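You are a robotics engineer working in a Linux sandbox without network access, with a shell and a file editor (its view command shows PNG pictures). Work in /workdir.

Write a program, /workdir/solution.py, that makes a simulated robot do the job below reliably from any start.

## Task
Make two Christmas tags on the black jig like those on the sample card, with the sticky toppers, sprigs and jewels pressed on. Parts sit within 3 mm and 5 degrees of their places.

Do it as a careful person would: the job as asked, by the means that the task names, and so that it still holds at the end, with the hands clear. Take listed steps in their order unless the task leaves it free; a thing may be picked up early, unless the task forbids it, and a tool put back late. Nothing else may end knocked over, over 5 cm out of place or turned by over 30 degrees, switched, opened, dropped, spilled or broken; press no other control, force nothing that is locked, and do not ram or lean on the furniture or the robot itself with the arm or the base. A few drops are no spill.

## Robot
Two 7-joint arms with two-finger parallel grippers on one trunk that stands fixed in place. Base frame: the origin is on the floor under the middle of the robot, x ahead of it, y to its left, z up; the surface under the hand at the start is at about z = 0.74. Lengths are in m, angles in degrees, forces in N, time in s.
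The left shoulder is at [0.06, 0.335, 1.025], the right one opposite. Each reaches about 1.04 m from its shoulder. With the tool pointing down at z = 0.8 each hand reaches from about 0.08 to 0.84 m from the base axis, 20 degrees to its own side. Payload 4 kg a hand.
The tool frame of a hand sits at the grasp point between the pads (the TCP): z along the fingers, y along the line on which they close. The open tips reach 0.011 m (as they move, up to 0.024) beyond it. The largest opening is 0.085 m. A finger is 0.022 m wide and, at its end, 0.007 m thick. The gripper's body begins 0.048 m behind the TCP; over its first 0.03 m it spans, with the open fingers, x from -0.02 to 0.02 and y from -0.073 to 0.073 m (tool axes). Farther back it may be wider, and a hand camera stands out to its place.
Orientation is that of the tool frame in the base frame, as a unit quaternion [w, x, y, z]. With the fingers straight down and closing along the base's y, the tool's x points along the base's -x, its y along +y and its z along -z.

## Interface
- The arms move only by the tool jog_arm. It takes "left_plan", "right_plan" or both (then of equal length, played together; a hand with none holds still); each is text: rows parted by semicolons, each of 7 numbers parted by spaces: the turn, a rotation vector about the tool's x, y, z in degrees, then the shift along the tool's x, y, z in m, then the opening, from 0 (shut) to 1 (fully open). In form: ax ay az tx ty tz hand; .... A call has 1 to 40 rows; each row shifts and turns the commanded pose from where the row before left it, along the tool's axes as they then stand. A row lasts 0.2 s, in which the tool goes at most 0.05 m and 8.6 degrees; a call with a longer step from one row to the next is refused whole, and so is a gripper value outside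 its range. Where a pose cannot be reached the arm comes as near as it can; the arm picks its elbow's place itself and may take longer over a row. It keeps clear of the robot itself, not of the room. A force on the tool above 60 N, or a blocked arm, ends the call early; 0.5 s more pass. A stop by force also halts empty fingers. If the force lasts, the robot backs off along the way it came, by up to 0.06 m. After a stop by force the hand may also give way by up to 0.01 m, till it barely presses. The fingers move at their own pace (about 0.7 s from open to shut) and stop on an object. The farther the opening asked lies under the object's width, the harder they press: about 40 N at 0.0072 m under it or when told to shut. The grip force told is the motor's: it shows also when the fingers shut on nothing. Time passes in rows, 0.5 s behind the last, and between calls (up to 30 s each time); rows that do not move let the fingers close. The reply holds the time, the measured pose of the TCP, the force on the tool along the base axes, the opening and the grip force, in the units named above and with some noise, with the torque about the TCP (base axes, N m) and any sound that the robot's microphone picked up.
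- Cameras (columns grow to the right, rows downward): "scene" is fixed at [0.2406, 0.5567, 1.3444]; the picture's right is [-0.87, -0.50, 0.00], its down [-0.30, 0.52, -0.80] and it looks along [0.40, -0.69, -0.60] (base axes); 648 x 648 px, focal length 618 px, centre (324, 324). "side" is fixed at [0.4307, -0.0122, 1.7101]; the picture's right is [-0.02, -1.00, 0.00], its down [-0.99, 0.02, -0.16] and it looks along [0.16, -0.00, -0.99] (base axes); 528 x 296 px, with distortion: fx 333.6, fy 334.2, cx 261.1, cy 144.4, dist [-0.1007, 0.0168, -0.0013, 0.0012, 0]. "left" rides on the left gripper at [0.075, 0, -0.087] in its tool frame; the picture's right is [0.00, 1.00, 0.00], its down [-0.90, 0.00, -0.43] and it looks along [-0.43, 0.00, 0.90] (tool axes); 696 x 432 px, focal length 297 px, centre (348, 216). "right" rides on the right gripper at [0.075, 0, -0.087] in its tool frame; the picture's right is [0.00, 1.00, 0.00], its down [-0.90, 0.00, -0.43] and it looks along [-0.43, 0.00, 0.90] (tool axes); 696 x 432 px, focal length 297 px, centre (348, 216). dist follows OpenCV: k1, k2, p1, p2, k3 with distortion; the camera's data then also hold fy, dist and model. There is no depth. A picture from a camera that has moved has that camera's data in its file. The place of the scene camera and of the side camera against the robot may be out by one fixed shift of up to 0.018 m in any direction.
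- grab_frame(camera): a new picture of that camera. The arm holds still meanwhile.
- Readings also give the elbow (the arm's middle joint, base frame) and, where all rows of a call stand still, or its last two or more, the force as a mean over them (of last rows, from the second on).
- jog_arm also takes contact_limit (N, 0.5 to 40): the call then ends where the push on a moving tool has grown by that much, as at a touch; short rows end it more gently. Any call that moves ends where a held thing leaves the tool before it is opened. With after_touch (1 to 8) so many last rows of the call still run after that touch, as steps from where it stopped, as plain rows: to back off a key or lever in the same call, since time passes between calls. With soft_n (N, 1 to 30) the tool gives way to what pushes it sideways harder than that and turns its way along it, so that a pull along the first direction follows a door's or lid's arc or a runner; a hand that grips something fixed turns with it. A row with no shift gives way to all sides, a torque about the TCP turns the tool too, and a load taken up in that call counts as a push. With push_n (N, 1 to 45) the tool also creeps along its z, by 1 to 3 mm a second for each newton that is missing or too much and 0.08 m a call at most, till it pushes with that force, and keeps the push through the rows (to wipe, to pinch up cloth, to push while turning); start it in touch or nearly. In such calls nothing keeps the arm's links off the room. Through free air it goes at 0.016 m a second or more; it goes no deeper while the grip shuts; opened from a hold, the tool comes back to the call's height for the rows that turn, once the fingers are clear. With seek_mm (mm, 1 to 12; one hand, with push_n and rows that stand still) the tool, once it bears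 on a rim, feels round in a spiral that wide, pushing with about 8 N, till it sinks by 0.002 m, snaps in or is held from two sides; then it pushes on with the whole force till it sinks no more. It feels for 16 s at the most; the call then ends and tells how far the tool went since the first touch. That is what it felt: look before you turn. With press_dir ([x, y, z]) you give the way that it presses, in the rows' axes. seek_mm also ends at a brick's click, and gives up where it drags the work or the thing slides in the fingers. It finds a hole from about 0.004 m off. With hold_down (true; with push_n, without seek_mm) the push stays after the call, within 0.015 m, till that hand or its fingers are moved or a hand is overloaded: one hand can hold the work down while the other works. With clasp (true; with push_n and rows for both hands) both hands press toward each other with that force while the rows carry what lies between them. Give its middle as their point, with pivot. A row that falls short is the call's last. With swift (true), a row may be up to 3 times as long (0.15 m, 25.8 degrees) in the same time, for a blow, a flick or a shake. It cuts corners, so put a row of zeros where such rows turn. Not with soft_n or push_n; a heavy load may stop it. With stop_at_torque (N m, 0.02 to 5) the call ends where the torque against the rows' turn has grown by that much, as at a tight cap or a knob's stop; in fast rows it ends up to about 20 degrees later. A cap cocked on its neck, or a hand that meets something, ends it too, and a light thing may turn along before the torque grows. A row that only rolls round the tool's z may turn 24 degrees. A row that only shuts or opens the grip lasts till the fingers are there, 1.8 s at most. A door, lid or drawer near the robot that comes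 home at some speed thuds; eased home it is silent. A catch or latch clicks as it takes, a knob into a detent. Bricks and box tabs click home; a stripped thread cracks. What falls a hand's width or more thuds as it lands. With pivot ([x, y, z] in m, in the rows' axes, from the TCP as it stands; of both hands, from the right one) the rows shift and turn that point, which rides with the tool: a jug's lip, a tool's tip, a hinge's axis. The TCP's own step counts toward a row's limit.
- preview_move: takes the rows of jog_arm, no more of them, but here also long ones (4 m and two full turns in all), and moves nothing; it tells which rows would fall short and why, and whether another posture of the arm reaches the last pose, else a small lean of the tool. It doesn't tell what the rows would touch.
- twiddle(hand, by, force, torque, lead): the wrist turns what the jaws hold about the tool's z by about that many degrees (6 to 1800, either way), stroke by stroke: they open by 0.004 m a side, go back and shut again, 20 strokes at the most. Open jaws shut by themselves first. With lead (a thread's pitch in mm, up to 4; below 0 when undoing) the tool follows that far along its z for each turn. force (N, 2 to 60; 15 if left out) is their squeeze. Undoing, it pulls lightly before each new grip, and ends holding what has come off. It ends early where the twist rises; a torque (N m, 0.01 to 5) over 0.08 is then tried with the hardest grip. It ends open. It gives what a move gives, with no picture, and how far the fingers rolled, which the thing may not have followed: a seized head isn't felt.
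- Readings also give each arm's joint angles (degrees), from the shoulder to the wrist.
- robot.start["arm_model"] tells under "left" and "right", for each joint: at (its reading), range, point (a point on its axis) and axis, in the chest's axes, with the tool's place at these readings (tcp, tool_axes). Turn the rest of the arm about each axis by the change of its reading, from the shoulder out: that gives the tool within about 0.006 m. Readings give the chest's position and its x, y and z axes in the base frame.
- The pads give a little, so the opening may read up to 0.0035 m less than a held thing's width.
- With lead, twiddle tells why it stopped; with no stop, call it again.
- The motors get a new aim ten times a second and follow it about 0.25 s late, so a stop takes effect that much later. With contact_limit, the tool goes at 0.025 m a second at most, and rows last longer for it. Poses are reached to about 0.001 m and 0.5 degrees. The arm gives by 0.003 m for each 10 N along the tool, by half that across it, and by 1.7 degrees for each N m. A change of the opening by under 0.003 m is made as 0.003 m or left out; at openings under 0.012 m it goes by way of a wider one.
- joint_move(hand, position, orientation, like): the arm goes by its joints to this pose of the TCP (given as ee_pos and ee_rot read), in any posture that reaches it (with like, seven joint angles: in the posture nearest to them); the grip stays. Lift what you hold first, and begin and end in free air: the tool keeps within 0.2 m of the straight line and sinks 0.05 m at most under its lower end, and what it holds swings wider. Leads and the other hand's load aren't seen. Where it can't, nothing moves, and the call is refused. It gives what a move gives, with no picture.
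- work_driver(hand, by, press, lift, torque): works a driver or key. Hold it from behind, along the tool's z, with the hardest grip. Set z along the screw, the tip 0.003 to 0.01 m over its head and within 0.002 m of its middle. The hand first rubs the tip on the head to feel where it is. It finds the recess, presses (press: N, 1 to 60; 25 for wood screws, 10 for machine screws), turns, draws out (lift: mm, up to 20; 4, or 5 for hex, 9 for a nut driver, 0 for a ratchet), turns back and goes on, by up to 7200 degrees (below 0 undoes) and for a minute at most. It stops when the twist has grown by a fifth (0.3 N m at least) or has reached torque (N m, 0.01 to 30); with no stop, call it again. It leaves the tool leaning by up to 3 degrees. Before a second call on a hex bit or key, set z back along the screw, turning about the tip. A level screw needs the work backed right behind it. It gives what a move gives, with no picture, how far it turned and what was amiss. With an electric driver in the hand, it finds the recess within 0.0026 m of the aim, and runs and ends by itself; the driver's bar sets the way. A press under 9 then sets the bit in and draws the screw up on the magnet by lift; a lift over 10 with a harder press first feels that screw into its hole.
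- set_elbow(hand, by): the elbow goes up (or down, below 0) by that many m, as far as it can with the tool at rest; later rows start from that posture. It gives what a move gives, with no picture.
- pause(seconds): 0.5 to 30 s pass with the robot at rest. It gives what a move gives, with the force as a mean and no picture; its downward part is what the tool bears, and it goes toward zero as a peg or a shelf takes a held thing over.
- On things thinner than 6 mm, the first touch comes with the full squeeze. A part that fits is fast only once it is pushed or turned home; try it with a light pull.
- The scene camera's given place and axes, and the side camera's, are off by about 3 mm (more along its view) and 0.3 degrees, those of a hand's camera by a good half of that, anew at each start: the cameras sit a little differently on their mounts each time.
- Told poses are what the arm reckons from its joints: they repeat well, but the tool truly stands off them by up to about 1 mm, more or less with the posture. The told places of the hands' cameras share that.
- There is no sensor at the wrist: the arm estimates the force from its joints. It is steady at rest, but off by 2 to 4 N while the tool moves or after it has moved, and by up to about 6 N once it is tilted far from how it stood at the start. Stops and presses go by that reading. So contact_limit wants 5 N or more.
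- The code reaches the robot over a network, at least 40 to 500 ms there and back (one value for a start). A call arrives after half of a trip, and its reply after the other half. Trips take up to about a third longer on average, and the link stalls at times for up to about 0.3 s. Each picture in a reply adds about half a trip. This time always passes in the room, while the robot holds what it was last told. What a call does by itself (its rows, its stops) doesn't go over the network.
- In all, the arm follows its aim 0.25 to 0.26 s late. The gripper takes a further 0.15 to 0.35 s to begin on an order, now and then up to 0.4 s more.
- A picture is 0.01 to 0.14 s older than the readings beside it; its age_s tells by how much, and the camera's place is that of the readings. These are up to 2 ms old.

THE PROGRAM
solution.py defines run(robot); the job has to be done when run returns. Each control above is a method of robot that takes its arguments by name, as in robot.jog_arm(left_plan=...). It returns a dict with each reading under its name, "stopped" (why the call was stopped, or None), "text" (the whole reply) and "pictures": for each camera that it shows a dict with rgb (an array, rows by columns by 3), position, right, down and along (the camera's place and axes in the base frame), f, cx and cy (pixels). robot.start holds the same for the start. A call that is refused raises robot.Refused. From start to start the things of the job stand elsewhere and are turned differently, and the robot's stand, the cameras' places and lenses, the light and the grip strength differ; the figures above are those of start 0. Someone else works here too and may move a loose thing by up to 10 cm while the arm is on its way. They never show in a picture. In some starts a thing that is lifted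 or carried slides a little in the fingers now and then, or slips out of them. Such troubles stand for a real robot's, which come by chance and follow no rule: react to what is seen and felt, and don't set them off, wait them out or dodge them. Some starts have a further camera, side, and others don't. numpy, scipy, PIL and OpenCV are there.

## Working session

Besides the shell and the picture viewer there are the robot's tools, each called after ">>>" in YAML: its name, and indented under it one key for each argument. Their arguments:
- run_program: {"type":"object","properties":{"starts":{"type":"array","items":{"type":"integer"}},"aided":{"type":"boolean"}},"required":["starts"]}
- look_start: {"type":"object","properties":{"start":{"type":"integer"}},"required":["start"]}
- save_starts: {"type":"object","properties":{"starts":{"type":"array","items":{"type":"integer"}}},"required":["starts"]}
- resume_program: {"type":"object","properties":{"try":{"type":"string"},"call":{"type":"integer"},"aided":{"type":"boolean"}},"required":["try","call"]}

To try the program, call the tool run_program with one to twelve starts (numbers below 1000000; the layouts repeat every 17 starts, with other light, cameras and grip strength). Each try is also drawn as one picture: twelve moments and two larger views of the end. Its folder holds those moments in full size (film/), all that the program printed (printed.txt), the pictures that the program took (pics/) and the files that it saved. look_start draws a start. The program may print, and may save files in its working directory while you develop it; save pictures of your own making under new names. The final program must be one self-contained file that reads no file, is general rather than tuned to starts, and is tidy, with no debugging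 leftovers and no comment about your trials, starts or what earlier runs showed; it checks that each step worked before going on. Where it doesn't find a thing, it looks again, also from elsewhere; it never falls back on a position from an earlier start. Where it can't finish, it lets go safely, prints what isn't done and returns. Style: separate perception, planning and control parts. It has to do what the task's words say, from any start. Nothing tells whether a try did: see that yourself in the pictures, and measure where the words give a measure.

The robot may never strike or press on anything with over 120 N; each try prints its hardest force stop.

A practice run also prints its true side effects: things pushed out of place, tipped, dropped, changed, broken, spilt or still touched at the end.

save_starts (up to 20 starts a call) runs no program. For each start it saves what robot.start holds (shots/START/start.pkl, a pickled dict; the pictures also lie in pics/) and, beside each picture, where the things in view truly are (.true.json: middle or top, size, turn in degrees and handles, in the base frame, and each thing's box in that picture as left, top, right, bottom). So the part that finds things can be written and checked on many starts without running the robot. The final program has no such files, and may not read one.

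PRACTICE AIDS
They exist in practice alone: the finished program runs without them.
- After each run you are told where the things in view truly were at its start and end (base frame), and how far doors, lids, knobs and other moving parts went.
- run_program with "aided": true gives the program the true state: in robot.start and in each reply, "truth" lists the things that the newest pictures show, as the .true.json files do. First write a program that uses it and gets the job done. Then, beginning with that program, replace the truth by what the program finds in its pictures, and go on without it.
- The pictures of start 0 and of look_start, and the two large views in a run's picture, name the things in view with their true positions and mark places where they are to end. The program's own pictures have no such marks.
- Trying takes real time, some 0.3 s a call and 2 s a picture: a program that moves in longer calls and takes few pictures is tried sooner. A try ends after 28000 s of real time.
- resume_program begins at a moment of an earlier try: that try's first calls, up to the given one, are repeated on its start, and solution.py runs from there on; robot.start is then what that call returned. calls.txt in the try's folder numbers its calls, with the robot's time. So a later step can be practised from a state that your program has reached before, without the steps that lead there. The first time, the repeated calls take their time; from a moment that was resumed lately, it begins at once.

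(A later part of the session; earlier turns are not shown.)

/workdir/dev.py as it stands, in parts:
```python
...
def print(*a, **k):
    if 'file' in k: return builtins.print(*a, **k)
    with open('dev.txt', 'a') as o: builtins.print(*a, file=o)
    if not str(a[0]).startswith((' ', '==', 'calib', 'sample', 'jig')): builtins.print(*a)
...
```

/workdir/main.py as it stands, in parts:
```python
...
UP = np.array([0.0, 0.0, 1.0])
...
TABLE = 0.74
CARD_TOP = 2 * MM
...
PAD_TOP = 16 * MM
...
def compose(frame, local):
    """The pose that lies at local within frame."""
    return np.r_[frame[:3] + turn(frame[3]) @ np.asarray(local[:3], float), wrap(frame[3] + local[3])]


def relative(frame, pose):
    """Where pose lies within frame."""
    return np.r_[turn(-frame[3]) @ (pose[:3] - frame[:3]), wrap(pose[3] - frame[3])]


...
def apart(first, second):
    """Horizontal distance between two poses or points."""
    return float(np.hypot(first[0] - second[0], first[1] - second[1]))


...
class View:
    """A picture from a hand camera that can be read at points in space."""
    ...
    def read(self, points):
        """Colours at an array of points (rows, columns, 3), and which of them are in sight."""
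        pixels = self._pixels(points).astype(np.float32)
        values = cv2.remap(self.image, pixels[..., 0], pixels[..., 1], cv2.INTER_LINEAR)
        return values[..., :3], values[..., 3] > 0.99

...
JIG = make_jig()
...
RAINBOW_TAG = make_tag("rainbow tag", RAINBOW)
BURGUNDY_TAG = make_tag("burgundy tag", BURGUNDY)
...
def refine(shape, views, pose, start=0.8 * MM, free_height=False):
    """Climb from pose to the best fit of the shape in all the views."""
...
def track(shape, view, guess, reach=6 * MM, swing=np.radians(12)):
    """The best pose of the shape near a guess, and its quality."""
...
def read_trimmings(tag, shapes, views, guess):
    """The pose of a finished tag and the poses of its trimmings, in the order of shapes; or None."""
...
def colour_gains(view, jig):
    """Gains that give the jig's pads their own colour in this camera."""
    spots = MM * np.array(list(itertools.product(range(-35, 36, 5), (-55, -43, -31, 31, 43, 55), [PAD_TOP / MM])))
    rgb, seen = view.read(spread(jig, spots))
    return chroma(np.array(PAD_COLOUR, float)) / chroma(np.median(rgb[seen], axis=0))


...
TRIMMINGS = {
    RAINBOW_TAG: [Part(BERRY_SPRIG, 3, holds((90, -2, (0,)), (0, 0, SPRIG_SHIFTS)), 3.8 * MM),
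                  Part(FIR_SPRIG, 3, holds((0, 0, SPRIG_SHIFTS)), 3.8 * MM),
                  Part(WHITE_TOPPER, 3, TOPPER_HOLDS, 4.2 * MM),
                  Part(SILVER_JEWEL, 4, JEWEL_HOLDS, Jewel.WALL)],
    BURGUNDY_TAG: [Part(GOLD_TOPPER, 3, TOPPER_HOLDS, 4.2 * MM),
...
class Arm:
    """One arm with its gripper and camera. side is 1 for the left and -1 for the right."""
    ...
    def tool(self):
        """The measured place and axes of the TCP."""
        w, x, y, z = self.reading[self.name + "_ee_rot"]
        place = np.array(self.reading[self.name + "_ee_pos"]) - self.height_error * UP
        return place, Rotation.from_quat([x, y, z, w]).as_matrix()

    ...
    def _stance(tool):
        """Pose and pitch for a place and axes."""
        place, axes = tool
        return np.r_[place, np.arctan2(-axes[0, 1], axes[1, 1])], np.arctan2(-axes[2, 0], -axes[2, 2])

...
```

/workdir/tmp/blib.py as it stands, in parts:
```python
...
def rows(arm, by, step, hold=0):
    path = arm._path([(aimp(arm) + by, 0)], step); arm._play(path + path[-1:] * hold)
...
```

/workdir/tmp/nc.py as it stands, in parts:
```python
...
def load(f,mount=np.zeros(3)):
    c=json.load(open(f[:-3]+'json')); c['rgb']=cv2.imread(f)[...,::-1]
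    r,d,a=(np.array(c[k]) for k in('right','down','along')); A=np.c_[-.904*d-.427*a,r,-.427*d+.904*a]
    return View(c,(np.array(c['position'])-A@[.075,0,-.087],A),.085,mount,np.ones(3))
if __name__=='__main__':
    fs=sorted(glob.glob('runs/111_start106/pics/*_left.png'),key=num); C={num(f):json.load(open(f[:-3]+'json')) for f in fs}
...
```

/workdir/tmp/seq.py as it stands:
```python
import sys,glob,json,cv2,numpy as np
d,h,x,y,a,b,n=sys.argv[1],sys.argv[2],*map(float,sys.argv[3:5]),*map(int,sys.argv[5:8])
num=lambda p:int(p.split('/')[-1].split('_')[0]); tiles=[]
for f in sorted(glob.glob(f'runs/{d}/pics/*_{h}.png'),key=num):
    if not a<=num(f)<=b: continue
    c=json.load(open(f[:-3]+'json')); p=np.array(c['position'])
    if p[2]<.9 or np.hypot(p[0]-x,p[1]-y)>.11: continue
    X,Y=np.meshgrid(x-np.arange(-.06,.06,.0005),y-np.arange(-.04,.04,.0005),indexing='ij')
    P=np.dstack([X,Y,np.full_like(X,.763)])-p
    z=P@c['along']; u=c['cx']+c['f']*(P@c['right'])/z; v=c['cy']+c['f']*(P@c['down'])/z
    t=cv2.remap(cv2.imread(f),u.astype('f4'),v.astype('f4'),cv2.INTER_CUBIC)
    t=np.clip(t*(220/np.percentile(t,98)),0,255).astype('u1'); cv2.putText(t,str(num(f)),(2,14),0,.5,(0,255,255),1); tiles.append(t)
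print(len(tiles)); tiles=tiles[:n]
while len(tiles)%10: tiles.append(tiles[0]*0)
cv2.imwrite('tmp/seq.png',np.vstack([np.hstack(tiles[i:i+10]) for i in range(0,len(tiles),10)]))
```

View /workdir/tmp/endmont.png

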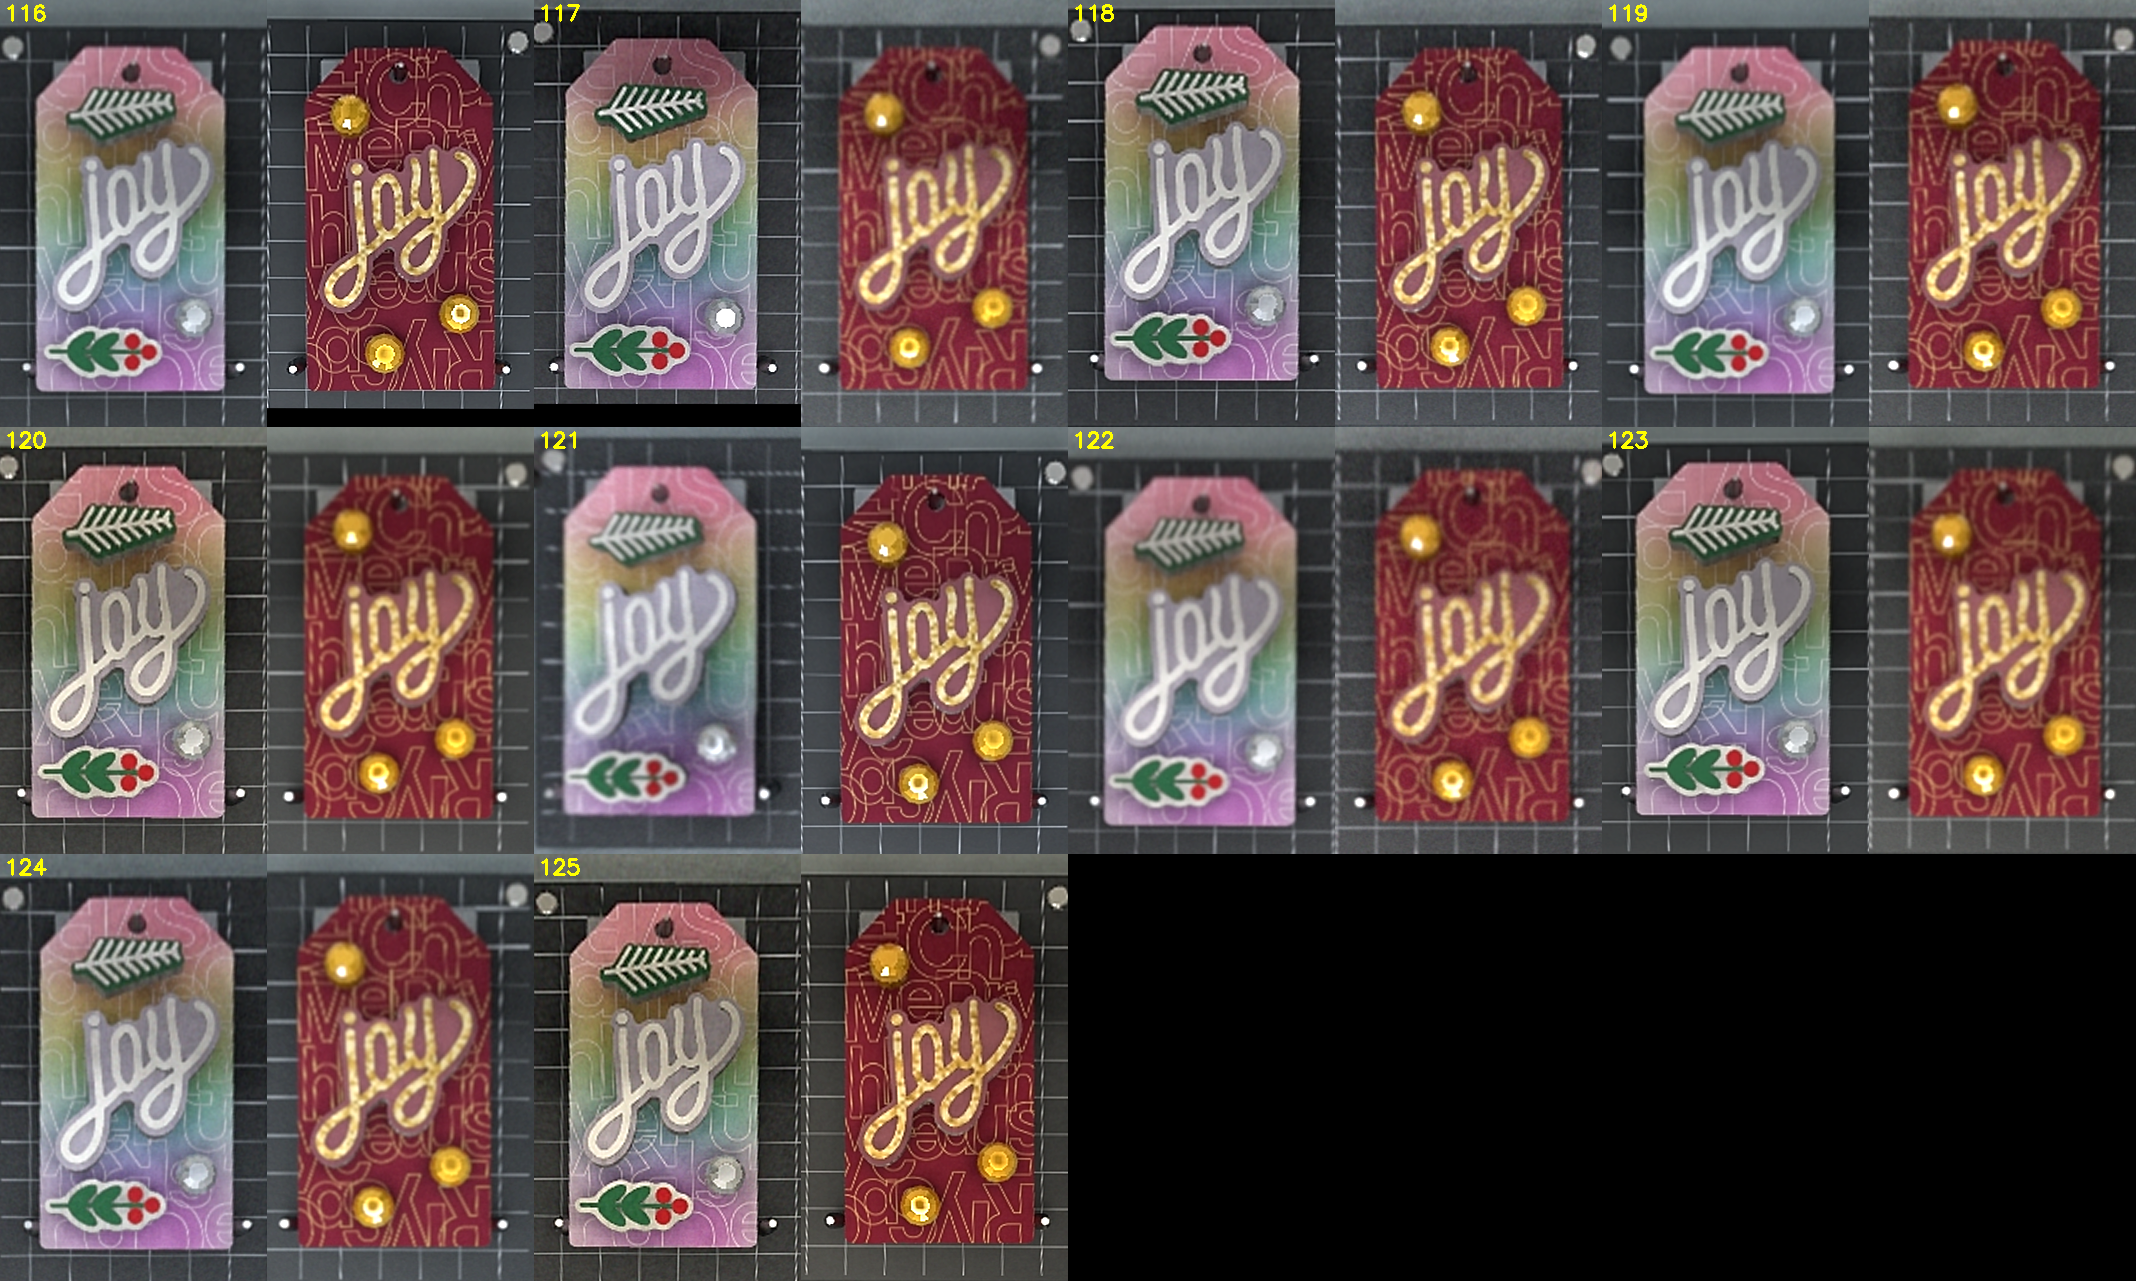

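```bash
cd /workdir && ./py - <<'E'
s=open('/workdir/tmp/chk92.py').read()
i=s.index('D={'); j=s.index('R=[')
D='''D={
116:"524 -31 -90;521 -32 -90;555 -28 -82;482 -23 -90;493 -50 -90;524 -118 -89;521 -118 -89;495 -136 -89;483 -114 -89;555 -103 -88",
117:"624 119 -90;620 119 -90;655 122 -82;583 128 -90;593 100 -90;624 32 -90;621 31 -90;655 47 -22;596 13 -84;584 39 -89",
118:"625 -31 -90;621 -31 -90;655 -28 -83;584 -22 -90;594 -50 -90;624 -118 -90;621 -118 -90;584 -113 -88;656 -104 -89;596 -136 -89",
119:"574 19 -90;571 19 -90;605 22 -82;533 28 -90;544 -1 -89;574 -69 -90;571 -68 -89;545 -86 -89;606 -55 -88;532 -63 -90",
120:"624 69 -90;620 69 -90;656 72 -82;584 78 -91;594 50 -90;624 -19 -90;622 -18 -90;659 -5 -107;596 -36 -89;585 -13 -89",
121:"574 -31 -90;570 -31 -90;605 -28 -82;533 -23 -91;543 -50 -90;574 -118 -90;570 -118 -89;605 -104 -89;546 -135 -89;533 -113 -89",
122:"624 69 -90;620 69 -90;656 72 -81;584 78 -91;593 49 -89;625 -19 -90;621 -18 -90;584 -13 -94;657 -3 -89;597 -36 -89",
123:"574 -81 -90;570 -81 -90;605 -79 -83;534 -73 -90;543 -100 -90;574 -169 -90;570 -169 -90;606 -153 -88;546 -187 -89;533 -163 -89",
124:"524 68 -90;520 68 -90;556 71 -82;484 78 -90;493 50 -90;524 -18 -90;521 -18 -90;495 -35 -89;555 -3 -87;483 -12 -88",
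125:"574 19 -90;571 19 -90;605 22 -82;533 28 -91;543 0 -90;574 -68 -90;570 -69 -90;605 -53 -88;533 -63 -89;546 -86 -89"}
'''
open('/workdir/tmp/chk117.py','w').write(s[:i]+D+s[j:])
E
./py tmp/chk117.py; ./py tmp/seq.py 117_start120 right .624 -.019 300 2000 60; ls shots | head -30; ./py - <<'E'
import json,glob
for f in glob.glob('/workdir/shots/1/pics/*true.json')[:4]:
    d=json.load(open(f)); d=d if isinstance(d,list) else d.get('things',d)
    print(f,[ (t['name'],t.get('centre')) for t in d if 'sample' in t['name'] or 'jig' in t['name']])
E
```

```text
116 mm [1.6 0.4 1.2 1.  1.2 0.4 1.4 0.4] deg [ 0. -0.  0.  0.  0.  0.  0.  1.]
117 mm [0.2 0.4 0.7 1.  1.8 0.9 2.1 1.3] deg [ 0. -0.  0.  0.  0. -4.  6.  1.]
118 mm [0.2 0.7 0.7 1.  1.2 1.4 0.8 1.3] deg [ 0. -1.  0.  0.  0.  2.  1.  1.]
119 mm [1.2 0.4 0.7 2.2 1.4 0.2 0.8 1.1] deg [ 0. -0.  0.  1.  1.  1.  2.  0.]
120 mm [0.2 1.3 1.1 1.3 2.3 3.8 1.  1.9] deg [  0.  -0.  -1.   0.   0. -17.   1.   1.]
121 mm [0.2 0.4 0.4 1.  0.4 0.2 1.  1.1] deg [ 0. -0. -1.  0.  1.  1.  1.  1.]
122 mm [0.2 1.3 1.1 2.  0.7 0.1 2.1 1. ] deg [ 0.  1. -1.  1.  0. -4.  1.  1.]
123 mm [0.2 1.2 0.9 1.  0.4 2.1 1.3 0.1] deg [ 0. -1.  0.  0.  0.  2.  1.  1.]
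124 mm [0.2 1.3 1.9 0.2 1.2 0.2 0.9 0.1] deg [ 0. -0.  0.  0.  0.  1.  3.  2.]
125 mm [1.2 0.4 0.7 1.  1.3 0.9 1.1 1.3] deg [ 0. -0. -1.  0.  0.  2.  1.  1.]
43
0
1
10
11
12
13
14
15
16
2
3
4
5
6
7
8
9
/workdir/shots/1/pics/000_side.true.json []
/workdir/shots/1/pics/000_scene.true.json []
/workdir/shots/1/pics/000_right.true.json []
/workdir/shots/1/pics/000_left.true.json []
```

View /workdir/tmp/seq.png

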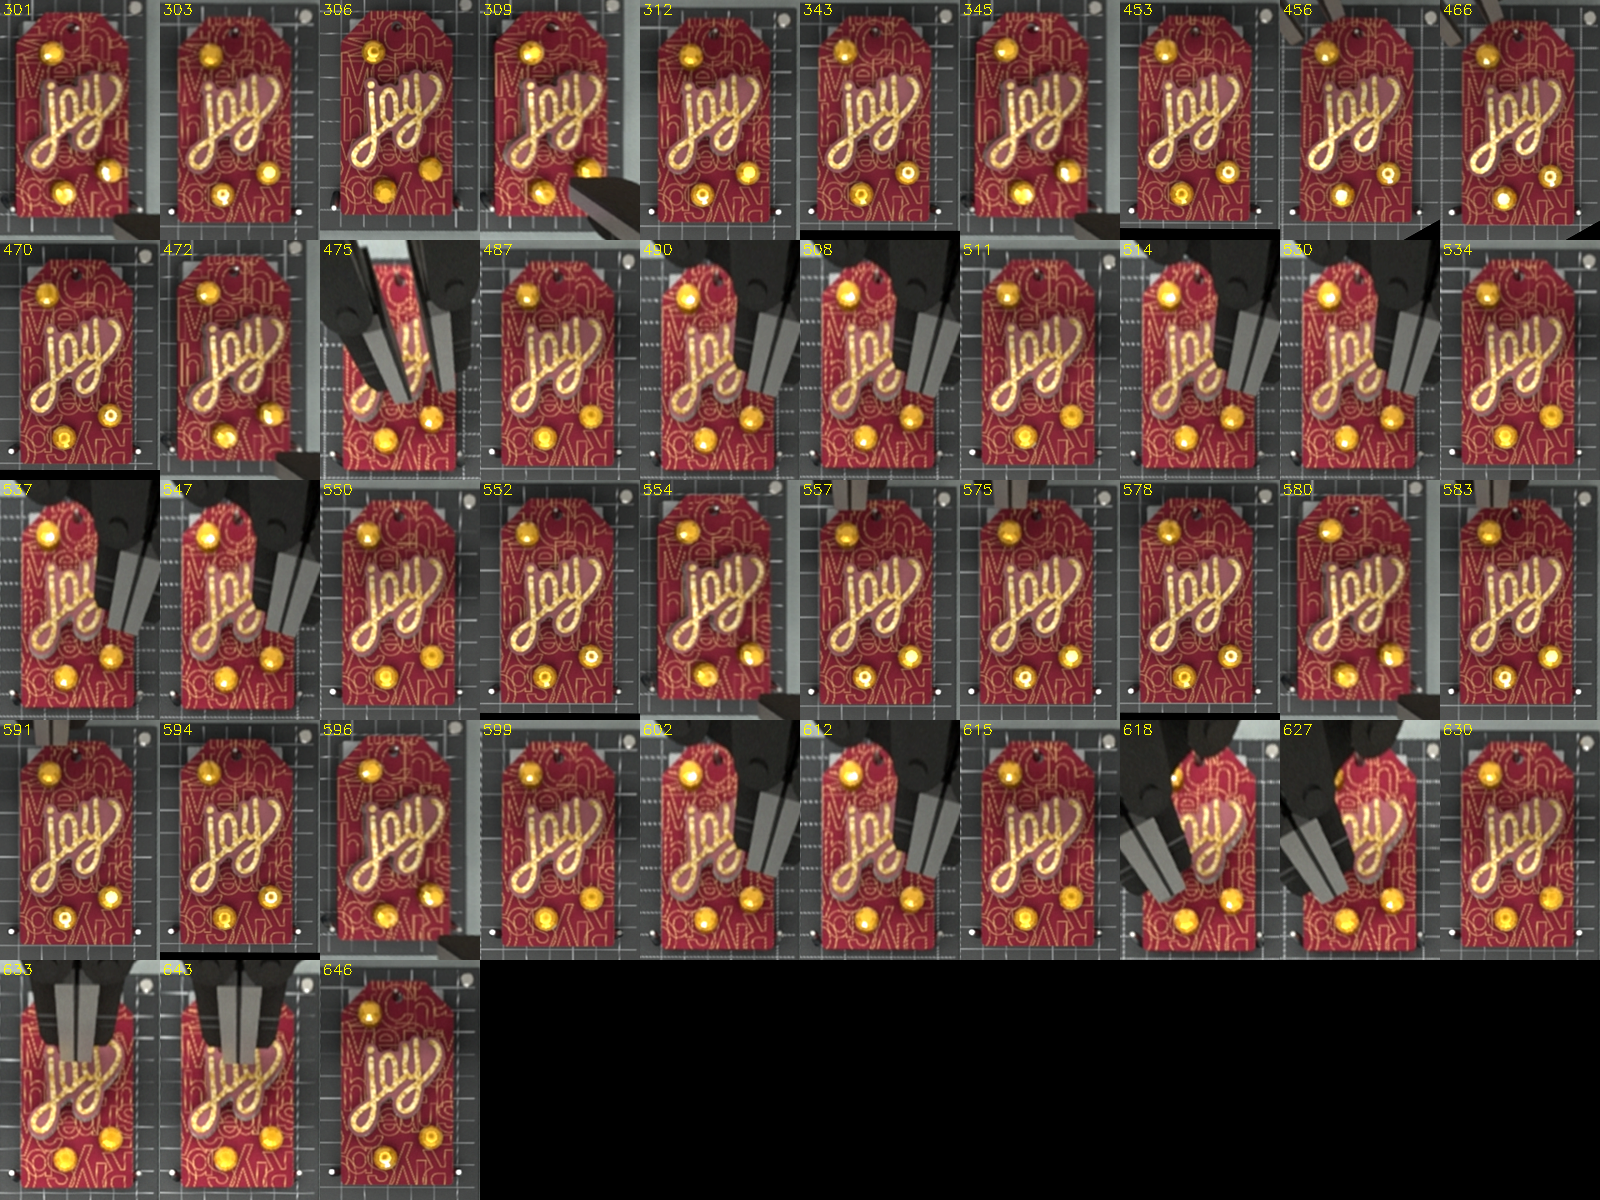

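```bash
cd /workdir && sed -n 1,134p src/b_perception.py; grep -n "^def \|^class " src/c_models.py; ls runs/117_start120/pics | grep png | sort -n | head -24 | tr '\n' ' '; cat runs/117_start120/pics/646_right.json
```

```text
# --------------------------------------------------------------------------------------
# Perception: pictures
# --------------------------------------------------------------------------------------

class View:
    """A picture from a hand camera that can be read at points in space."""

    def __init__(self, picture, tool, opening, mount_error, gains):
        """tool is the TCP's place and axes, mount_error the camera's offset from its told place
        in tool axes, and gains undo its colour cast."""
        self.tool = tool
        self.axes = np.array([picture["right"], picture["down"], picture["along"]], float)
        self.told_origin = np.array(picture["position"], float)
        self.mount_error = mount_error
        self.focal = picture["f"]
        self.centre = np.array([picture["cx"], picture["cy"]]) - 0.5
        rgb = cv2.GaussianBlur((picture["rgb"] * gains).astype(np.float32), (0, 0), 0.6)
        self.image = np.dstack([rgb, self._past_the_gripper(rgb.shape[:2], opening)])

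    @property
    def origin(self):
        return self.told_origin + self.tool[1] @ self.mount_error

    def _pixels(self, points):
        local = (points - self.origin) @ self.axes.T
        return local[..., :2] / np.maximum(local[..., 2:], 1e-3) * self.focal + self.centre

    def _past_the_gripper(self, shape, opening):
        """1 where the picture shows the room, 0 where it shows the gripper."""
        gap, tip = opening / 2 - 0.5 * MM, tip_reach(opening)
        blocks = [((-0.02, 0.02), (-0.04, 0.04), (-0.07, -0.055))]
        for side in (-1, 1):
            blocks += [((-0.0115, 0.0115), (side * gap, side * (gap + 0.009)), (tip - 0.04, tip)),
                       ((-0.009, 0.009), (side * gap, side * (gap + 0.015)), (tip - 0.04, tip - 0.006)),
                       ((-0.015, 0.016), (side * (gap + 0.001), side * (gap + 0.018)), (-0.06, tip - 0.036)),
                       ((-0.02, 0.021), (side * (gap + 0.002), side * (gap + 0.036)), (-0.06, tip - 0.049))]
        mask = np.ones(shape, np.float32)
        for block in blocks:
            corners = np.array(list(itertools.product(*block))) @ self.tool[1].T + self.tool[0]
            cv2.fillConvexPoly(mask, cv2.convexHull(self._pixels(corners).round().astype(np.int32)), 0)
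        return mask

    def read(self, points):
        """Colours at an array of points (rows, columns, 3), and which of them are in sight."""
        pixels = self._pixels(points).astype(np.float32)
        values = cv2.remap(self.image, pixels[..., 0], pixels[..., 1], cv2.INTER_LINEAR)
        return values[..., :3], values[..., 3] > 0.99

    def from_above(self, middle, radius, z, step):
        """The level z round middle as a map: its points, colours and which are in sight."""
        ticks = np.arange(-radius, radius, step)
        x, y = np.meshgrid(middle[0] + ticks, middle[1] + ticks, indexing="ij")
        points = np.dstack([x, y, np.full_like(x, z)])
        return (points, *self.read(points))


def chroma(rgb):
    """Colour without brightness."""
    return (rgb + 4) / (rgb + 4).sum(axis=-1, keepdims=True)


def contrast(first, second):
    """How much two colours differ: 0 for not at all, toward 1 for a strong edge."""
    step = np.linalg.norm(first - second, axis=-1) / ((first + second).mean(axis=-1) / 2 + 40)
    return step / (step + 0.25)


def colour_contrast(first, second):
    """Like contrast, but a change of hue counts for much more than one of brightness."""
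    hue = np.linalg.norm(chroma(first) - chroma(second), axis=-1) / 0.04
    brightness = np.log((first.sum(axis=-1) + 30) / (second.sum(axis=-1) + 30)) / 0.35
    step = np.hypot(hue, brightness)
    return step / (step + 1.5)


def weighted_mean(values, weights):
    return (values * weights).sum(axis=1) / np.maximum(weights.sum(axis=1), 1e-6)


class Drawing:
    """A small top view of a thing, in mm about its middle."""
    STEP = 0.125

    def __init__(self, half_size):
        self.half = int(half_size / self.STEP)
        self.rgb = np.zeros((2 * self.half + 1, 2 * self.half + 1, 3), np.uint8)

    @property
    def mask(self):
        return self.rgb.any(axis=2)

    def colours(self, points):
        columns, rows = self._cells(points).T
        return self.rgb[rows, columns].astype(float)

    def _cells(self, points):
        return (np.array(points, float)[:, ::-1] / self.STEP + self.half).round().astype(np.int32)

    def polygon(self, colour, corners):
        cv2.fillPoly(self.rgb, [self._cells(corners)], colour)

    def stroke(self, colour, width, points):
        """A smooth line through points; a single point gives a dot."""
        points = np.array(points, float)
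        if len(points) > 2:
            along = np.r_[0, np.cumsum(np.linalg.norm(np.diff(points, axis=0), axis=1) ** 0.5)]
            points = CubicSpline(along, points, bc_type="natural")(np.linspace(0, along[-1], 200))
        cells = self._cells(np.vstack([points, points[-1:]]))
        cv2.polylines(self.rgb, [cells], False, colour, int(width / self.STEP))

    def backing(self, colour, border, rounding=2.0):
        """Lay a sheet under what is drawn, cut out with this border."""
        grown = ndimage.distance_transform_edt(~self.mask) * self.STEP < border + rounding
        sheet = ndimage.distance_transform_edt(ndimage.binary_fill_holes(grown)) * self.STEP > rounding
        self.rgb[sheet & ~self.mask] = colour

    def outline(self):
        """Points along the outer edge, in m."""
        contours, _ = cv2.findContours(self.mask.astype(np.uint8), cv2.RETR_EXTERNAL, cv2.CHAIN_APPROX_NONE)
        return (max(contours, key=len)[::4, 0, ::-1] - self.half) * self.STEP * MM

    def render(self, step, yaw=0.0):
        """Colours and mask on a grid of this step (m), for the thing turned by yaw."""
        shrink = self.STEP * MM / step
        size = 2 * int(self.half * shrink / 2) * 2 + 1
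        layers = np.dstack([self.rgb, self.mask]).astype(np.float32)
        layers = cv2.resize(layers, (2 * size, 2 * size), interpolation=cv2.INTER_AREA)
        scale = shrink * len(self.rgb) / (2 * size)
        matrix = cv2.getRotationMatrix2D((size - 0.5, size - 0.5), np.degrees(yaw), scale)
        matrix[:, 2] += (size - 1) / 2 - (size - 0.5)
        layers = cv2.warpAffine(layers, matrix, (size, size))
        return layers[..., :3] / np.maximum(layers[..., 3:], 1e-3), layers[..., 3] > 0.8


11:class Shape:
65:class Printed(Shape):
92:class Edged(Shape):
132:class Cutout(Edged):
142:class Tinted(Cutout):
159:class Blank(Cutout):
182:class Jewel(Edged):
264:class HeldJewel(Jewel):
271:class JewelBack(Jewel):
280:class Mirror(Jewel):
296:class MirrorBack(JewelBack, Mirror):
300:class HeldMirror(Mirror):
321:def circle_edges(middle, radius, z, count):
327:def polygon_edges(corners, z, wall):
338:def outline_edges(outline, z):
346:def rectangle(y, half_x, half_y):
350:def block(x, y, half_x, half_y, top):
371:def draw_tag(drawing, bands, x=0, y=0):
381:def make_tag(name, bands):
388:def make_topper(name, script, sheet, scale):
397:def make_berry_sprig():
409:def make_fir_sprig():
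418:def make_jig():
433:def make_sample_card():
445:def make_board(pedestals):
475:def refine(shape, views, pose, start=0.8 * MM, free_height=False):
498:def scores(shape, view, poses, blur):
502:def turns(shape, swing, step):
508:def track(shape, view, guess, reach=6 * MM, swing=np.radians(12)):
517:def track_held(shape, view, gripped, hand_yaw, floor):
538:def search(shape, view, middle, radius, yaw_range=np.radians(24), count=3):
556:def along_sight(view, shape, pose, z):
562:def newcomer(shape, before, after, base, pose):
579:def triangulate(shape, sightings):
589:def locate(shape, views, middle, allowed):
606:def agreed_poses(shape, views, middle, radius, count, allowed=lambda pose: True):
618:def surface(shape, pose, step=0.5 * MM):
625:def share_followed(points, before, after):
634:def came_along(shape, pose, tag, before, after):
642:def terrain(things):
647:def footprints(things, over=TABLE):
653:def grounded(shape, pose, ground):
661:def read_trimmings(tag, shapes, views, guess):
680:def colour_gains(view, jig):
000_left.png 000_right.png 000_scene.png 000_side.png 005_right.png 011_left.png 023_right.png 026_right.png 028_right.png 031_right.png 034_right.png 045_left.png 048_left.png 050_left.png 053_left.png 056_left.png 060_right.png 064_right.png 066_right.png 075_right.png 078_right.png 083_right.png 087_left.png 091_left.png {"position": [0.578, -0.0188, 0.913], "right": [0.0028, 1.0, -0.0052], "down": [0.9027, -0.0002, 0.4303], "along": [0.4303, -0.0059, -0.9027], "f": 296.7, "cx": 348.0, "cy": 216.0, "age_s": 0.093}
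```

```bash
cd /workdir && sed -n '/^def refine/,/^def newcomer/p;/^def read_trimmings/,$p' src/c_models.py; sed -n '/^class Jewel/,/^[A-Z_]* = /p' src/c_models.py | head -90
```

```text
def refine(shape, views, pose, start=0.8 * MM, free_height=False):
    """Climb from pose to the best fit of the shape in all the views."""
    ray = pose[:3] - np.mean([view.origin for view in views], axis=0)
    axes = np.eye(len(pose))
    moves = [axes[0], axes[1]]
    if shape.symmetry == 1:
        moves += [axes[3] / shape.radius, *(2 * axes[4:] / shape.radius)]
    if free_height:
        moves.append(2 * ray / ray[2] @ axes[:3])
    mixes = [mix for mix in itertools.product((0, -1, 1), repeat=len(moves)) if np.count_nonzero(mix) <= 3]
    moves = np.array(mixes) @ np.array(moves)
    step = start
    while step > 0.04 * MM:
        for _ in range(8):
            poses = pose + step * moves
            best = np.argmax(sum(shape.score(view, poses, step) for view in views))
            pose = poses[best]
            if best == 0:
                break
        step /= 2
    return pose


def scores(shape, view, poses, blur):
    return np.concatenate([shape.score(view, poses[i:i + 200], blur) for i in range(0, len(poses), 200)])


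def turns(shape, swing, step):
    """Yaws within swing either way that move the shape's edge by about step."""
    count = int(swing * shape.radius / step) if shape.symmetry == 1 else 0
    return swing * np.arange(-count, count + 1) / max(count, 1)


def track(shape, view, guess, reach=6 * MM, swing=np.radians(12)):
    """The best pose of the shape near a guess, and its quality."""
    step = 1.5 * MM if shape.is_large else 1 * MM
    shifts = step * np.arange(-int(reach / step), int(reach / step) + 1)
    poses = guess + np.array(list(itertools.product(shifts, shifts, [0], turns(shape, swing, 1.5 * step))))
    pose = refine(shape, [view], poses[np.argmax(scores(shape, view, poses, step))], step / 2)
    return pose, shape.quality(view, pose)


def track_held(shape, view, gripped, hand_yaw, floor):
    """The pose of a held shape that was gripped at a pose, and its quality. It lies midway
    between the pads, but may have turned or slid along them, or down as far as floor."""
    drops = [0, 2, 4, 6] if shape.is_large else [0]
    yaws = turns(shape, np.radians(12), 1.5 * MM)
    slides = np.array(list(itertools.product(range(-6, 7), (-0.8, 0, 0.8), drops, yaws)))
    poses = gripped + np.c_[slides[:, :3] * [MM, MM, -MM] @ turn(hand_yaw).T, slides[:, 3]]
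    best = np.argmax(scores(shape, view, poses, 1 * MM) * (1 - 0.025 * np.abs(slides[:, 0])))
    pose = refine(shape, [view], poses[best], 0.5 * MM, free_height=shape.is_large)
    quality, drop = shape.quality(view, pose), gripped[2] - pose[2]
    if not shape.is_large:
        across = turn(hand_yaw)[:, 1]
        off_middle = (pose - gripped)[:3] @ across
        pose[:3] -= across * (off_middle - np.clip(off_middle, -0.5 * MM, 0.5 * MM))
        # A small thing that slid down looks as if it had come toward the camera.
        drift = (along_sight(view, shape, pose, pose[2] - 1 * MM) - pose)[:2]
        drop = (gripped - pose)[:2] @ drift / (drift @ drift) * MM
    z = gripped[2] if abs(drop) < 1.5 * MM or (drop < 0 and not shape.is_large) else max(gripped[2] - drop, floor)
    return along_sight(view, shape, pose, z), quality


def search(shape, view, middle, radius, yaw_range=np.radians(24), count=3):
    """Poses of the shape at the height of middle and within radius of it, with their
    qualities, best first."""
    points, rgb, seen = view.from_above(middle, radius + shape.radius, middle[2] + 0.7 * shape.height, shape.map_step)
    if seen.mean() < 0.01:
        return []
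    steps = int(np.ceil(yaw_range / np.radians(8)))
    likeness, yaws = shape.likeness(rgb, seen, middle[3] + yaw_range * np.arange(-steps, steps + 1) / max(steps, 1))
    likeness[~seen | (np.linalg.norm(points[..., :2] - middle[:2], axis=-1) > radius)] = 0
    peaks = np.argwhere((likeness == ndimage.maximum_filter(likeness, int(1.5 * shape.radius / shape.map_step)))
                        & (likeness > 0.25))
    found = []
    for cell in sorted(map(tuple, peaks), key=lambda cell: -likeness[cell])[:count]:
        pose = refine(shape, [view], np.r_[points[cell][:2], middle[2], yaws[cell]], 2 * shape.map_step)
        found.append((pose, shape.quality(view, pose)))
    return sorted(found, key=lambda item: -item[1])


def along_sight(view, shape, pose, z):
    """The pose at height z in which the shape would be seen where it is seen at pose."""
    ray = pose[:3] + 0.7 * shape.height * UP - view.origin
    return pose + np.r_[ray * (z - pose[2]) / ray[2], 0]


def newcomer(shape, before, after, base, pose):
def read_trimmings(tag, shapes, views, guess):
    """The pose of a finished tag and the poses of its trimmings, in the order of shapes; or None."""
    poses = agreed_poses(tag, views, guess, 0.02, 1)
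    if not poses:
        return None
    base, found = poses[0], []

    def is_bare(pose):
        return (np.all(np.abs(relative(base, pose)[:2]) < tag.outline.max(axis=0) - 4 * MM)
                and np.all(np.linalg.norm(footprints(found) - pose[:2], axis=1) > 4 * MM))

    for shape in dict.fromkeys(shapes):
        poses = agreed_poses(shape, views, base + [0, 0, tag.height, 0], 0.05, shapes.count(shape), is_bare)
        if not poses:
            return None
        found += [(shape, pose) for pose in poses]
    return base, [pose for _, pose in found]


def colour_gains(view, jig):
    """Gains that give the jig's pads their own colour in this camera."""
    spots = MM * np.array(list(itertools.product(range(-35, 36, 5), (-55, -43, -31, 31, 43, 55), [PAD_TOP / MM])))
    rgb, seen = view.read(spread(jig, spots))
    return chroma(np.array(PAD_COLOUR, float)) / chroma(np.median(rgb[seen], axis=0))


class Jewel(Edged):
    """A round faceted stone, known by its colour and by the rim of its crown."""
    symmetry = 10
    least_seen = 0.45
    map_step = 0.6 * MM
    height_doubt = 6.5 * MM
    RADIUS, WALL, HEIGHT = 6.0 * MM, 3.3 * MM, 6.5 * MM
    profile = np.array([(RADIUS, 0), (RADIUS, WALL), (4.6 * MM, 5.3 * MM), (2.85 * MM, HEIGHT)])
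    facet_damping = 0.5

    def __init__(self, name, colour, colour_range):
        drawing = Drawing(8)
        drawing.stroke(colour, 2 * self.RADIUS / MM, [(0, 0)])
        super().__init__(name, drawing, self.HEIGHT, circle_edges((0, 0), self.RADIUS, self.WALL, 64))
        self.tint, self.colour_range = chroma(np.array(colour, float)), colour_range
        self.foot = np.zeros((1, 3))
        self.crown = np.vstack([circle_edges((0, 0), r * MM, 5 * MM, 8 * r)[:, :3] for r in (1, 2, 3, 4)])

    def _off_colour(self, rgb):
        return np.linalg.norm(chroma(rgb) - self.tint, axis=-1)

    def _has_colour(self, rgb):
        """From 0 to 1."""
        return 1 / (1 + (self._off_colour(rgb) / self.colour_range) ** 4)

    def _colour_share(self, view, pose):
        rgb, seen = view.read(spread(pose, self.crown))
        return weighted_mean(self._has_colour(rgb), seen)[0]

    def _rim(self, view, poses):
        """Points along the outline that the stone has from this camera."""
        places = np.atleast_2d(poses)[:, None, :3]
        ray = places[0, 0] - view.origin
        spans = self.profile[:, 0] - np.outer(self.normals @ ray / ray[2], self.profile[:, 1])
        radius, z = self.profile[np.argmax(spans, axis=1)].T
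        return places + radius[:, None] * self.normals + z[:, None] * UP

    def edge(self, inner, outer):
        """Facets differ in brightness alone, so edges within the stone's colour count for little."""
        within = self.facet_damping * self._has_colour(outer)
        return colour_contrast(inner, outer) * self._has_colour(inner) * (1 - within)

    def _strength(self, view, poses, width, shift=0.0):
        return self._across(view, self._rim(view, poses) + shift * self.normals, width * self.normals)

    def likeness(self, rgb, seen, yaws):
        """How well the stone's colour fills a disc, and how it stands out on its weaker sides."""
        def shifted(offset):
            return cv2.warpAffine(rgb, np.c_[np.eye(2), -offset[::-1] / self.map_step], seen.shape[::-1])

        inner, outer = self.RADIUS - 2.4 * MM, self.RADIUS + 2.4 * MM
        ring = np.sort([self.edge(shifted(normal * inner), shifted(normal * outer))
                        for normal in self.edges[::4, 3:5]], axis=0)
        disc = self.drawing.render(self.map_step)[1].astype(np.float32)
        coloured = cv2.filter2D(self._has_colour(rgb) * seen, -1, disc / disc.sum())
        return 4 * ring[:10].mean(axis=0) * np.minimum(coloured / 0.6, 1), np.full(seen.shape, yaws[len(yaws) // 2])

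    def _beside_rim(self, view, pose, *shifts):
        """Colours at these distances (mm) outside the rim, and which directions are in sight."""
        rgb, seen = view.read(self._rim(view, pose) + MM * np.array(shifts)[:, None, None] * self.normals)
        return rgb[:, None], seen[:2].all(axis=0)[None]

    def quality(self, view, pose):
        """High where it has the stone's colour, and that colour ends all round."""
        (inner, outer), seen = self._beside_rim(view, pose, -2, 2.2)
        ends = weighted_mean(self._off_colour(outer) > self._off_colour(inner) + 0.04, seen)[0]
        runs_on = weighted_mean(self._has_colour(outer) > 0.5, seen)[0]
        return float((ends * min(seen.mean() / self.least_seen, 1)) ** 2 * np.interp(runs_on, [0.2, 0.45], [1, 0])
                     * min(self._colour_share(view, pose) / 0.45, 1))

    def facets(self, view, pose):
        """From 0 to 1: whether the brightness varies every way. On a flat mirror it does so across one edge at most."""
        points, rgb, _ = view.from_above(pose, self.RADIUS, pose[2] + 6 * MM, 0.5 * MM)
        slopes = np.dstack(np.gradient(ndimage.gaussian_filter(np.log(rgb.sum(axis=-1) + 30), 0.7)))
        slopes = slopes[np.linalg.norm(points[..., :2] - pose[:2], axis=-1) < 4 * MM]
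        variation = np.linalg.eigvalsh(slopes.T @ slopes / len(slopes))[0]
        return variation / (variation + 0.018 ** 2)

    def shows_this_side(self, views, pose):
        return min(self.facets(view, pose) for view in views) > 0.5


class HeldJewel(Jewel):
    """A coloured stone between the fingers, where only a sharp rim tells its place."""

    def quality(self, view, pose):
        return Edged.quality(self, view, pose) * min(self._colour_share(view, pose) / 0.5, 1)


class JewelBack(Jewel):
```

```bash
cd /workdir && cat > tmp/off117.py <<'E'
import sys,glob,json,pickle
sys.path.insert(0,'/workdir')
from main import *
from multiprocessing import Pool
num=lambda p:int(p.split('/')[-1].split('_')[0])
def load(f,me=np.zeros(3),g=np.ones(3)):
    c=json.load(open(f[:-3]+'json')); c['rgb']=cv2.imread(f)[...,::-1]
    r,d,a=(np.array(c[k]) for k in ('right','down','along')); A=np.c_[-.904*d-.427*a,r,-.427*d+.904*a]
    return View(c,(np.array(c['position'])-A@[.075,0,-.087],A),.085,me,g)
def calib(d,h):
    fs=sorted(glob.glob(f'{d}/pics/*_{h}.png'),key=num)[1:]
    vs=[(f,load(f)) for f in fs[:12]]
    cal=[(f,v) for f,v in vs if abs(v.tool[0][2]-.865)<.012][:2]
    jig=np.r_[cal[0][1].tool[0][:2],TABLE,0]; rows,places=[],[]
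    for f,v in cal:
        p,_=track(JIG,v,jig,reach=.012,swing=np.radians(3)); p=refine(JIG,[v],p,free_height=True)
        rows.append(np.c_[-v.tool[1],np.eye(3)[:,:2]]); places.append(p[:3]-TABLE*UP)
    s=np.linalg.lstsq(np.vstack(rows),np.concatenate(places),rcond=None)[0]
    return fs,fs.index(cal[1][0]),s[:3],colour_gains(v,p),np.r_[s[3:],TABLE,p[3]]
def one(d):
    out={}
    for h,side,tag in (('right',-1,BURGUNDY_TAG),('left',1,RAINBOW_TAG)):
        fs,k,me,g,jig=calib(d,h)
        views=[load(f,me,g) for f in fs[k+1:k+4]]
        guess=compose(jig,[.166,side*.043,CARD_TOP,0]); shapes=[p.shape for p in TRIMMINGS[tag]]
        r=read_trimmings(tag,shapes,views,guess)
        if not r: continue
        pl=[relative(r[0],p) for p in r[1]]; o=sorted(range(4),key=lambda i:pl[i][0])
        per=[[relative(track(tag,v,r[0],reach=.003,swing=.05)[0],track(shapes[i],v,r[1][i])[0]) for i in o] for v in views]
        t=compose(jig,[0,side*.043,PAD_TOP,0]); fin=[]
        for f in fs[::-1][:30]:
            v=load(f,me,g)
            if abs(v.tool[0][2]-.825)>.01 or apart(v.tool[0],t)>.07: continue
            tp,q=track(tag,v,t,reach=.003,swing=.05)
            fin.append((num(f),Arm._stance(v.tool)[0][3],[relative(tp,track(shapes[i],v,compose(tp,pl[i]))[0]) for i in o],refine(tag,[v],tp,.0004,True)[2]-t[2]))
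        out[h]=dict(read=np.array([pl[i] for i in o]),per=np.array(per),fin=fin,me=me,dz=[refine(tag,[v],r[0],.0004,True)[2]-r[0][2] for v in views])
    return d,out
if __name__=='__main__':
    ds=sorted(sum((glob.glob(f'runs/{r}_*') for r in ('092','111','117')),[]))
    R=dict(Pool(6).map(one,ds)); pickle.dump(R,open('tmp/off117.pkl','wb'))
    np.set_printoptions(linewidth=200,suppress=True,precision=1)
    for h in ('right','left'):
        A=np.array([o[h]['read'][:,:2].ravel()*1e3 for o in R.values() if h in o]); m=A.mean(0); print(h,'mean',m,'sd',A.std(0).round(2),'max',np.abs(A-m).max(0))
        for d,o in R.items():
            if h in o and '117_' in d: print(d[-3:],'read',o[h]['read'][:,:2].ravel()*1e3-m,'last',np.array(o[h]['fin'][0][2])[:,:2].ravel()*1e3-m)
    for n,y,p,dz in R['runs/117_start120']['right']['fin']: print(n,round(y,1),np.array(p)[:,:2].ravel()*1e3,round(dz*1e3,1))
E
time ./py tmp/off117.py
```

```text
right mean [-40.8   6.1 -28.6 -17.1  -4.3   0.3  31.4  14.2] sd [0.3 0.1 0.3 0.1 0.2 0.  0.3 0.1] max [1.  0.2 1.3 0.3 1.  0.1 1.1 0.3]
116 read [-0.4 -0.1 -0.3 -0.1  0.  -0.  -0.3  0. ] last [-0.4 -0.9 -0.9 -0.5  0.2  0.2 -0.1  0.7]
117 read [-0.1  0.1  0.   0.  -0.3  0.   0.1  0.2] last [ 0.6  1.5  0.6 -0.6  0.4 -0.4  0.   1. ]
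118 read [ 0.2  0.1  0.1  0.2 -0.1 -0.  -0.1  0.1] last [ 0.7  0.1  1.1 -0.3  0.2  0.1  0.6  0.3]
119 read [-0.   0.  -0.3 -0.1 -0.1 -0.  -0.3  0. ] last [-1.  -0.3 -0.1 -0.1  0.7  0.4  0.5  0.5]
120 read [ 1.   0.   1.3  0.1  1.  -0.1  1.1 -0.1] last [ 1.7 -0.1  0.2  0.1  1.2  0.6  3.2  0.1]
121 read [-0.4 -0.1 -0.4 -0.1 -0.2 -0.  -0.5  0.1] last [-0.4 -0.8  0.6  0.1 -0.   0.2 -0.6  0.5]
122 read [0.5 0.1 0.7 0.1 0.3 0.1 0.7 0.2] last [-0.3 -0.2  0.8  0.3 -0.2  0.7  0.1  1.5]
123 read [ 0.1  0.1  0.   0.1 -0.2  0.  -0.1  0.2] last [ 0.2  0.3  0.5 -0.5  0.  -0.2  0.5  2.5]
124 read [ 0.   0.  -0.1 -0.1 -0.2 -0.   0.   0. ] last [-0.3  0.1 -0.3  0.5  0.3  0.2 -0.1  0.5]
125 read [ 0.1 -0.  -0.  -0.1  0.1  0.  -0.3 -0.1] last [-0.5 -0.3  0.6 -0.3  0.1  0.1  0.2  1.5]
left mean [-40.9   8.3 -30.9 -18.   -4.3  -0.   30.7   3.2] sd [0.2 0.1 0.2 0.1 0.2 0.  0.2 0.1] max [0.6 0.2 0.6 0.4 0.5 0.1 0.5 0.1]
116 read [ 0.1  0.1 -0.1 -0.  -0.  -0.  -0.  -0. ] last [-0.8  0.  -0.4 -1.2  0.5 -0.8  0.2 -0.2]
117 read [-0.2 -0.  -0.3 -0.1 -0.2  0.  -0.3  0. ] last [-0.   0.7 -0.2 -0.9  0.  -0.4 -0.2  0. ]
118 read [-0.6 -0.  -0.5 -0.  -0.5 -0.  -0.4  0.1] last [-0.4  0.8 -0.6 -0.6  0.  -0.1 -0.4 -0.1]
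119 read [ 0.1 -0.2  0.2 -0.1  0.1  0.   0.1  0. ] last [-0.3  0.8  0.3 -1.   0.4  0.1 -0.1 -0.4]
120 read [ 0.3 -0.   0.2 -0.   0.3 -0.   0.2 -0. ] last [ 0.8  0.4  0.4 -0.9  0.1  0.3  0.2  3.1]
121 read [-0.3 -0.  -0.2 -0.  -0.3  0.  -0.3  0.1] last [-0.2 -0.3  0.1 -0.7  0.2  0.   0.3 -0.1]
122 read [ 0.1  0.2  0.1  0.1  0.   0.1  0.3 -0.1] last [ 0.7  1.  -0.4 -1.3 -0.1 -0.2  0.4  0.4]
123 read [-0.3 -0.1 -0.  -0.  -0.2 -0.  -0.3 -0. ] last [ 0.9  0.1 -0.1 -0.9  0.   0.3 -0.1 -0.8]
124 read [ 0.1 -0.  -0.1 -0.  -0.   0.  -0.2  0. ] last [ 0.4  0.9 -0.2  0.4 -0.1 -0.2  0.6 -0.2]
125 read [-0.1 -0.1 -0.1 -0.1 -0.   0.  -0.  -0. ] last [-0.1  0.5 -0.6 -0.5  1.2 -0.1 -0.1 -0.4]
646 -0.0 [-39.1   6.  -28.4 -17.1  -3.1   0.9  34.6  14.3] -0.5
643 -0.0 [-38.6   6.3 -28.2 -16.9  -2.9   1.1  34.8  20.3] -1.2
633 -0.0 [-38.6   6.2 -28.1 -16.9  -3.    1.1  25.6  19.8] -0.4
630 -0.0 [-38.8   6.3 -27.9 -16.9  -3.1   1.2  34.7  14.5] -0.2
627 0.5 [-38.6   6.2 -28.  -16.6  -2.9   1.3  35.7  15.3] 0.2
618 0.5 [-38.4   6.  -27.8 -16.7  -2.7   1.2  35.3  15.2] -0.3
615 0.0 [-38.9   6.  -28.  -17.1  -3.1   0.9  34.7  14.5] 0.4
612 -0.3 [-38.6   6.2 -28.  -16.8  -2.9   1.3  35.3  14.5] 0.2
602 -0.3 [-38.8   6.4 -28.1 -16.7  -3.1   1.4  35.   14.7] 0.8
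599 -0.0 [-38.8   6.1 -28.2 -17.1  -3.1   0.9  34.7  14.5] 0.1
596 -1.6 [-39.3   4.9 -28.7 -18.2  -2.4   0.8  34.8  13.2] -0.3
594 -0.0 [-39.3   6.2 -28.8 -17.   -3.1   1.   34.7  14.3] -0.2
591 -0.0 [-39.2   6.  -28.6 -17.2  -3.1   0.9  34.4  13.9] -1.4
583 -0.0 [-39.1   6.1 -28.5 -17.2  -3.    0.9  34.6  14. ] -0.5
580 -1.6 [-39.3   5.1 -28.9 -18.1  -2.4   0.8  34.8  13.3] -0.4
578 -0.0 [-39.8   6.2 -29.1 -17.   -3.4   1.1  34.3  14.4] -0.7
575 -0.0 [-39.1   6.  -28.5 -17.3  -2.9   0.9  34.6  14. ] -0.4
557 0.0 [-39.    5.9 -28.4 -17.4  -3.1   1.   33.3  15.3] -0.5
real	8m43.312s
user	17m7.761s
sys	0m4.346s
```

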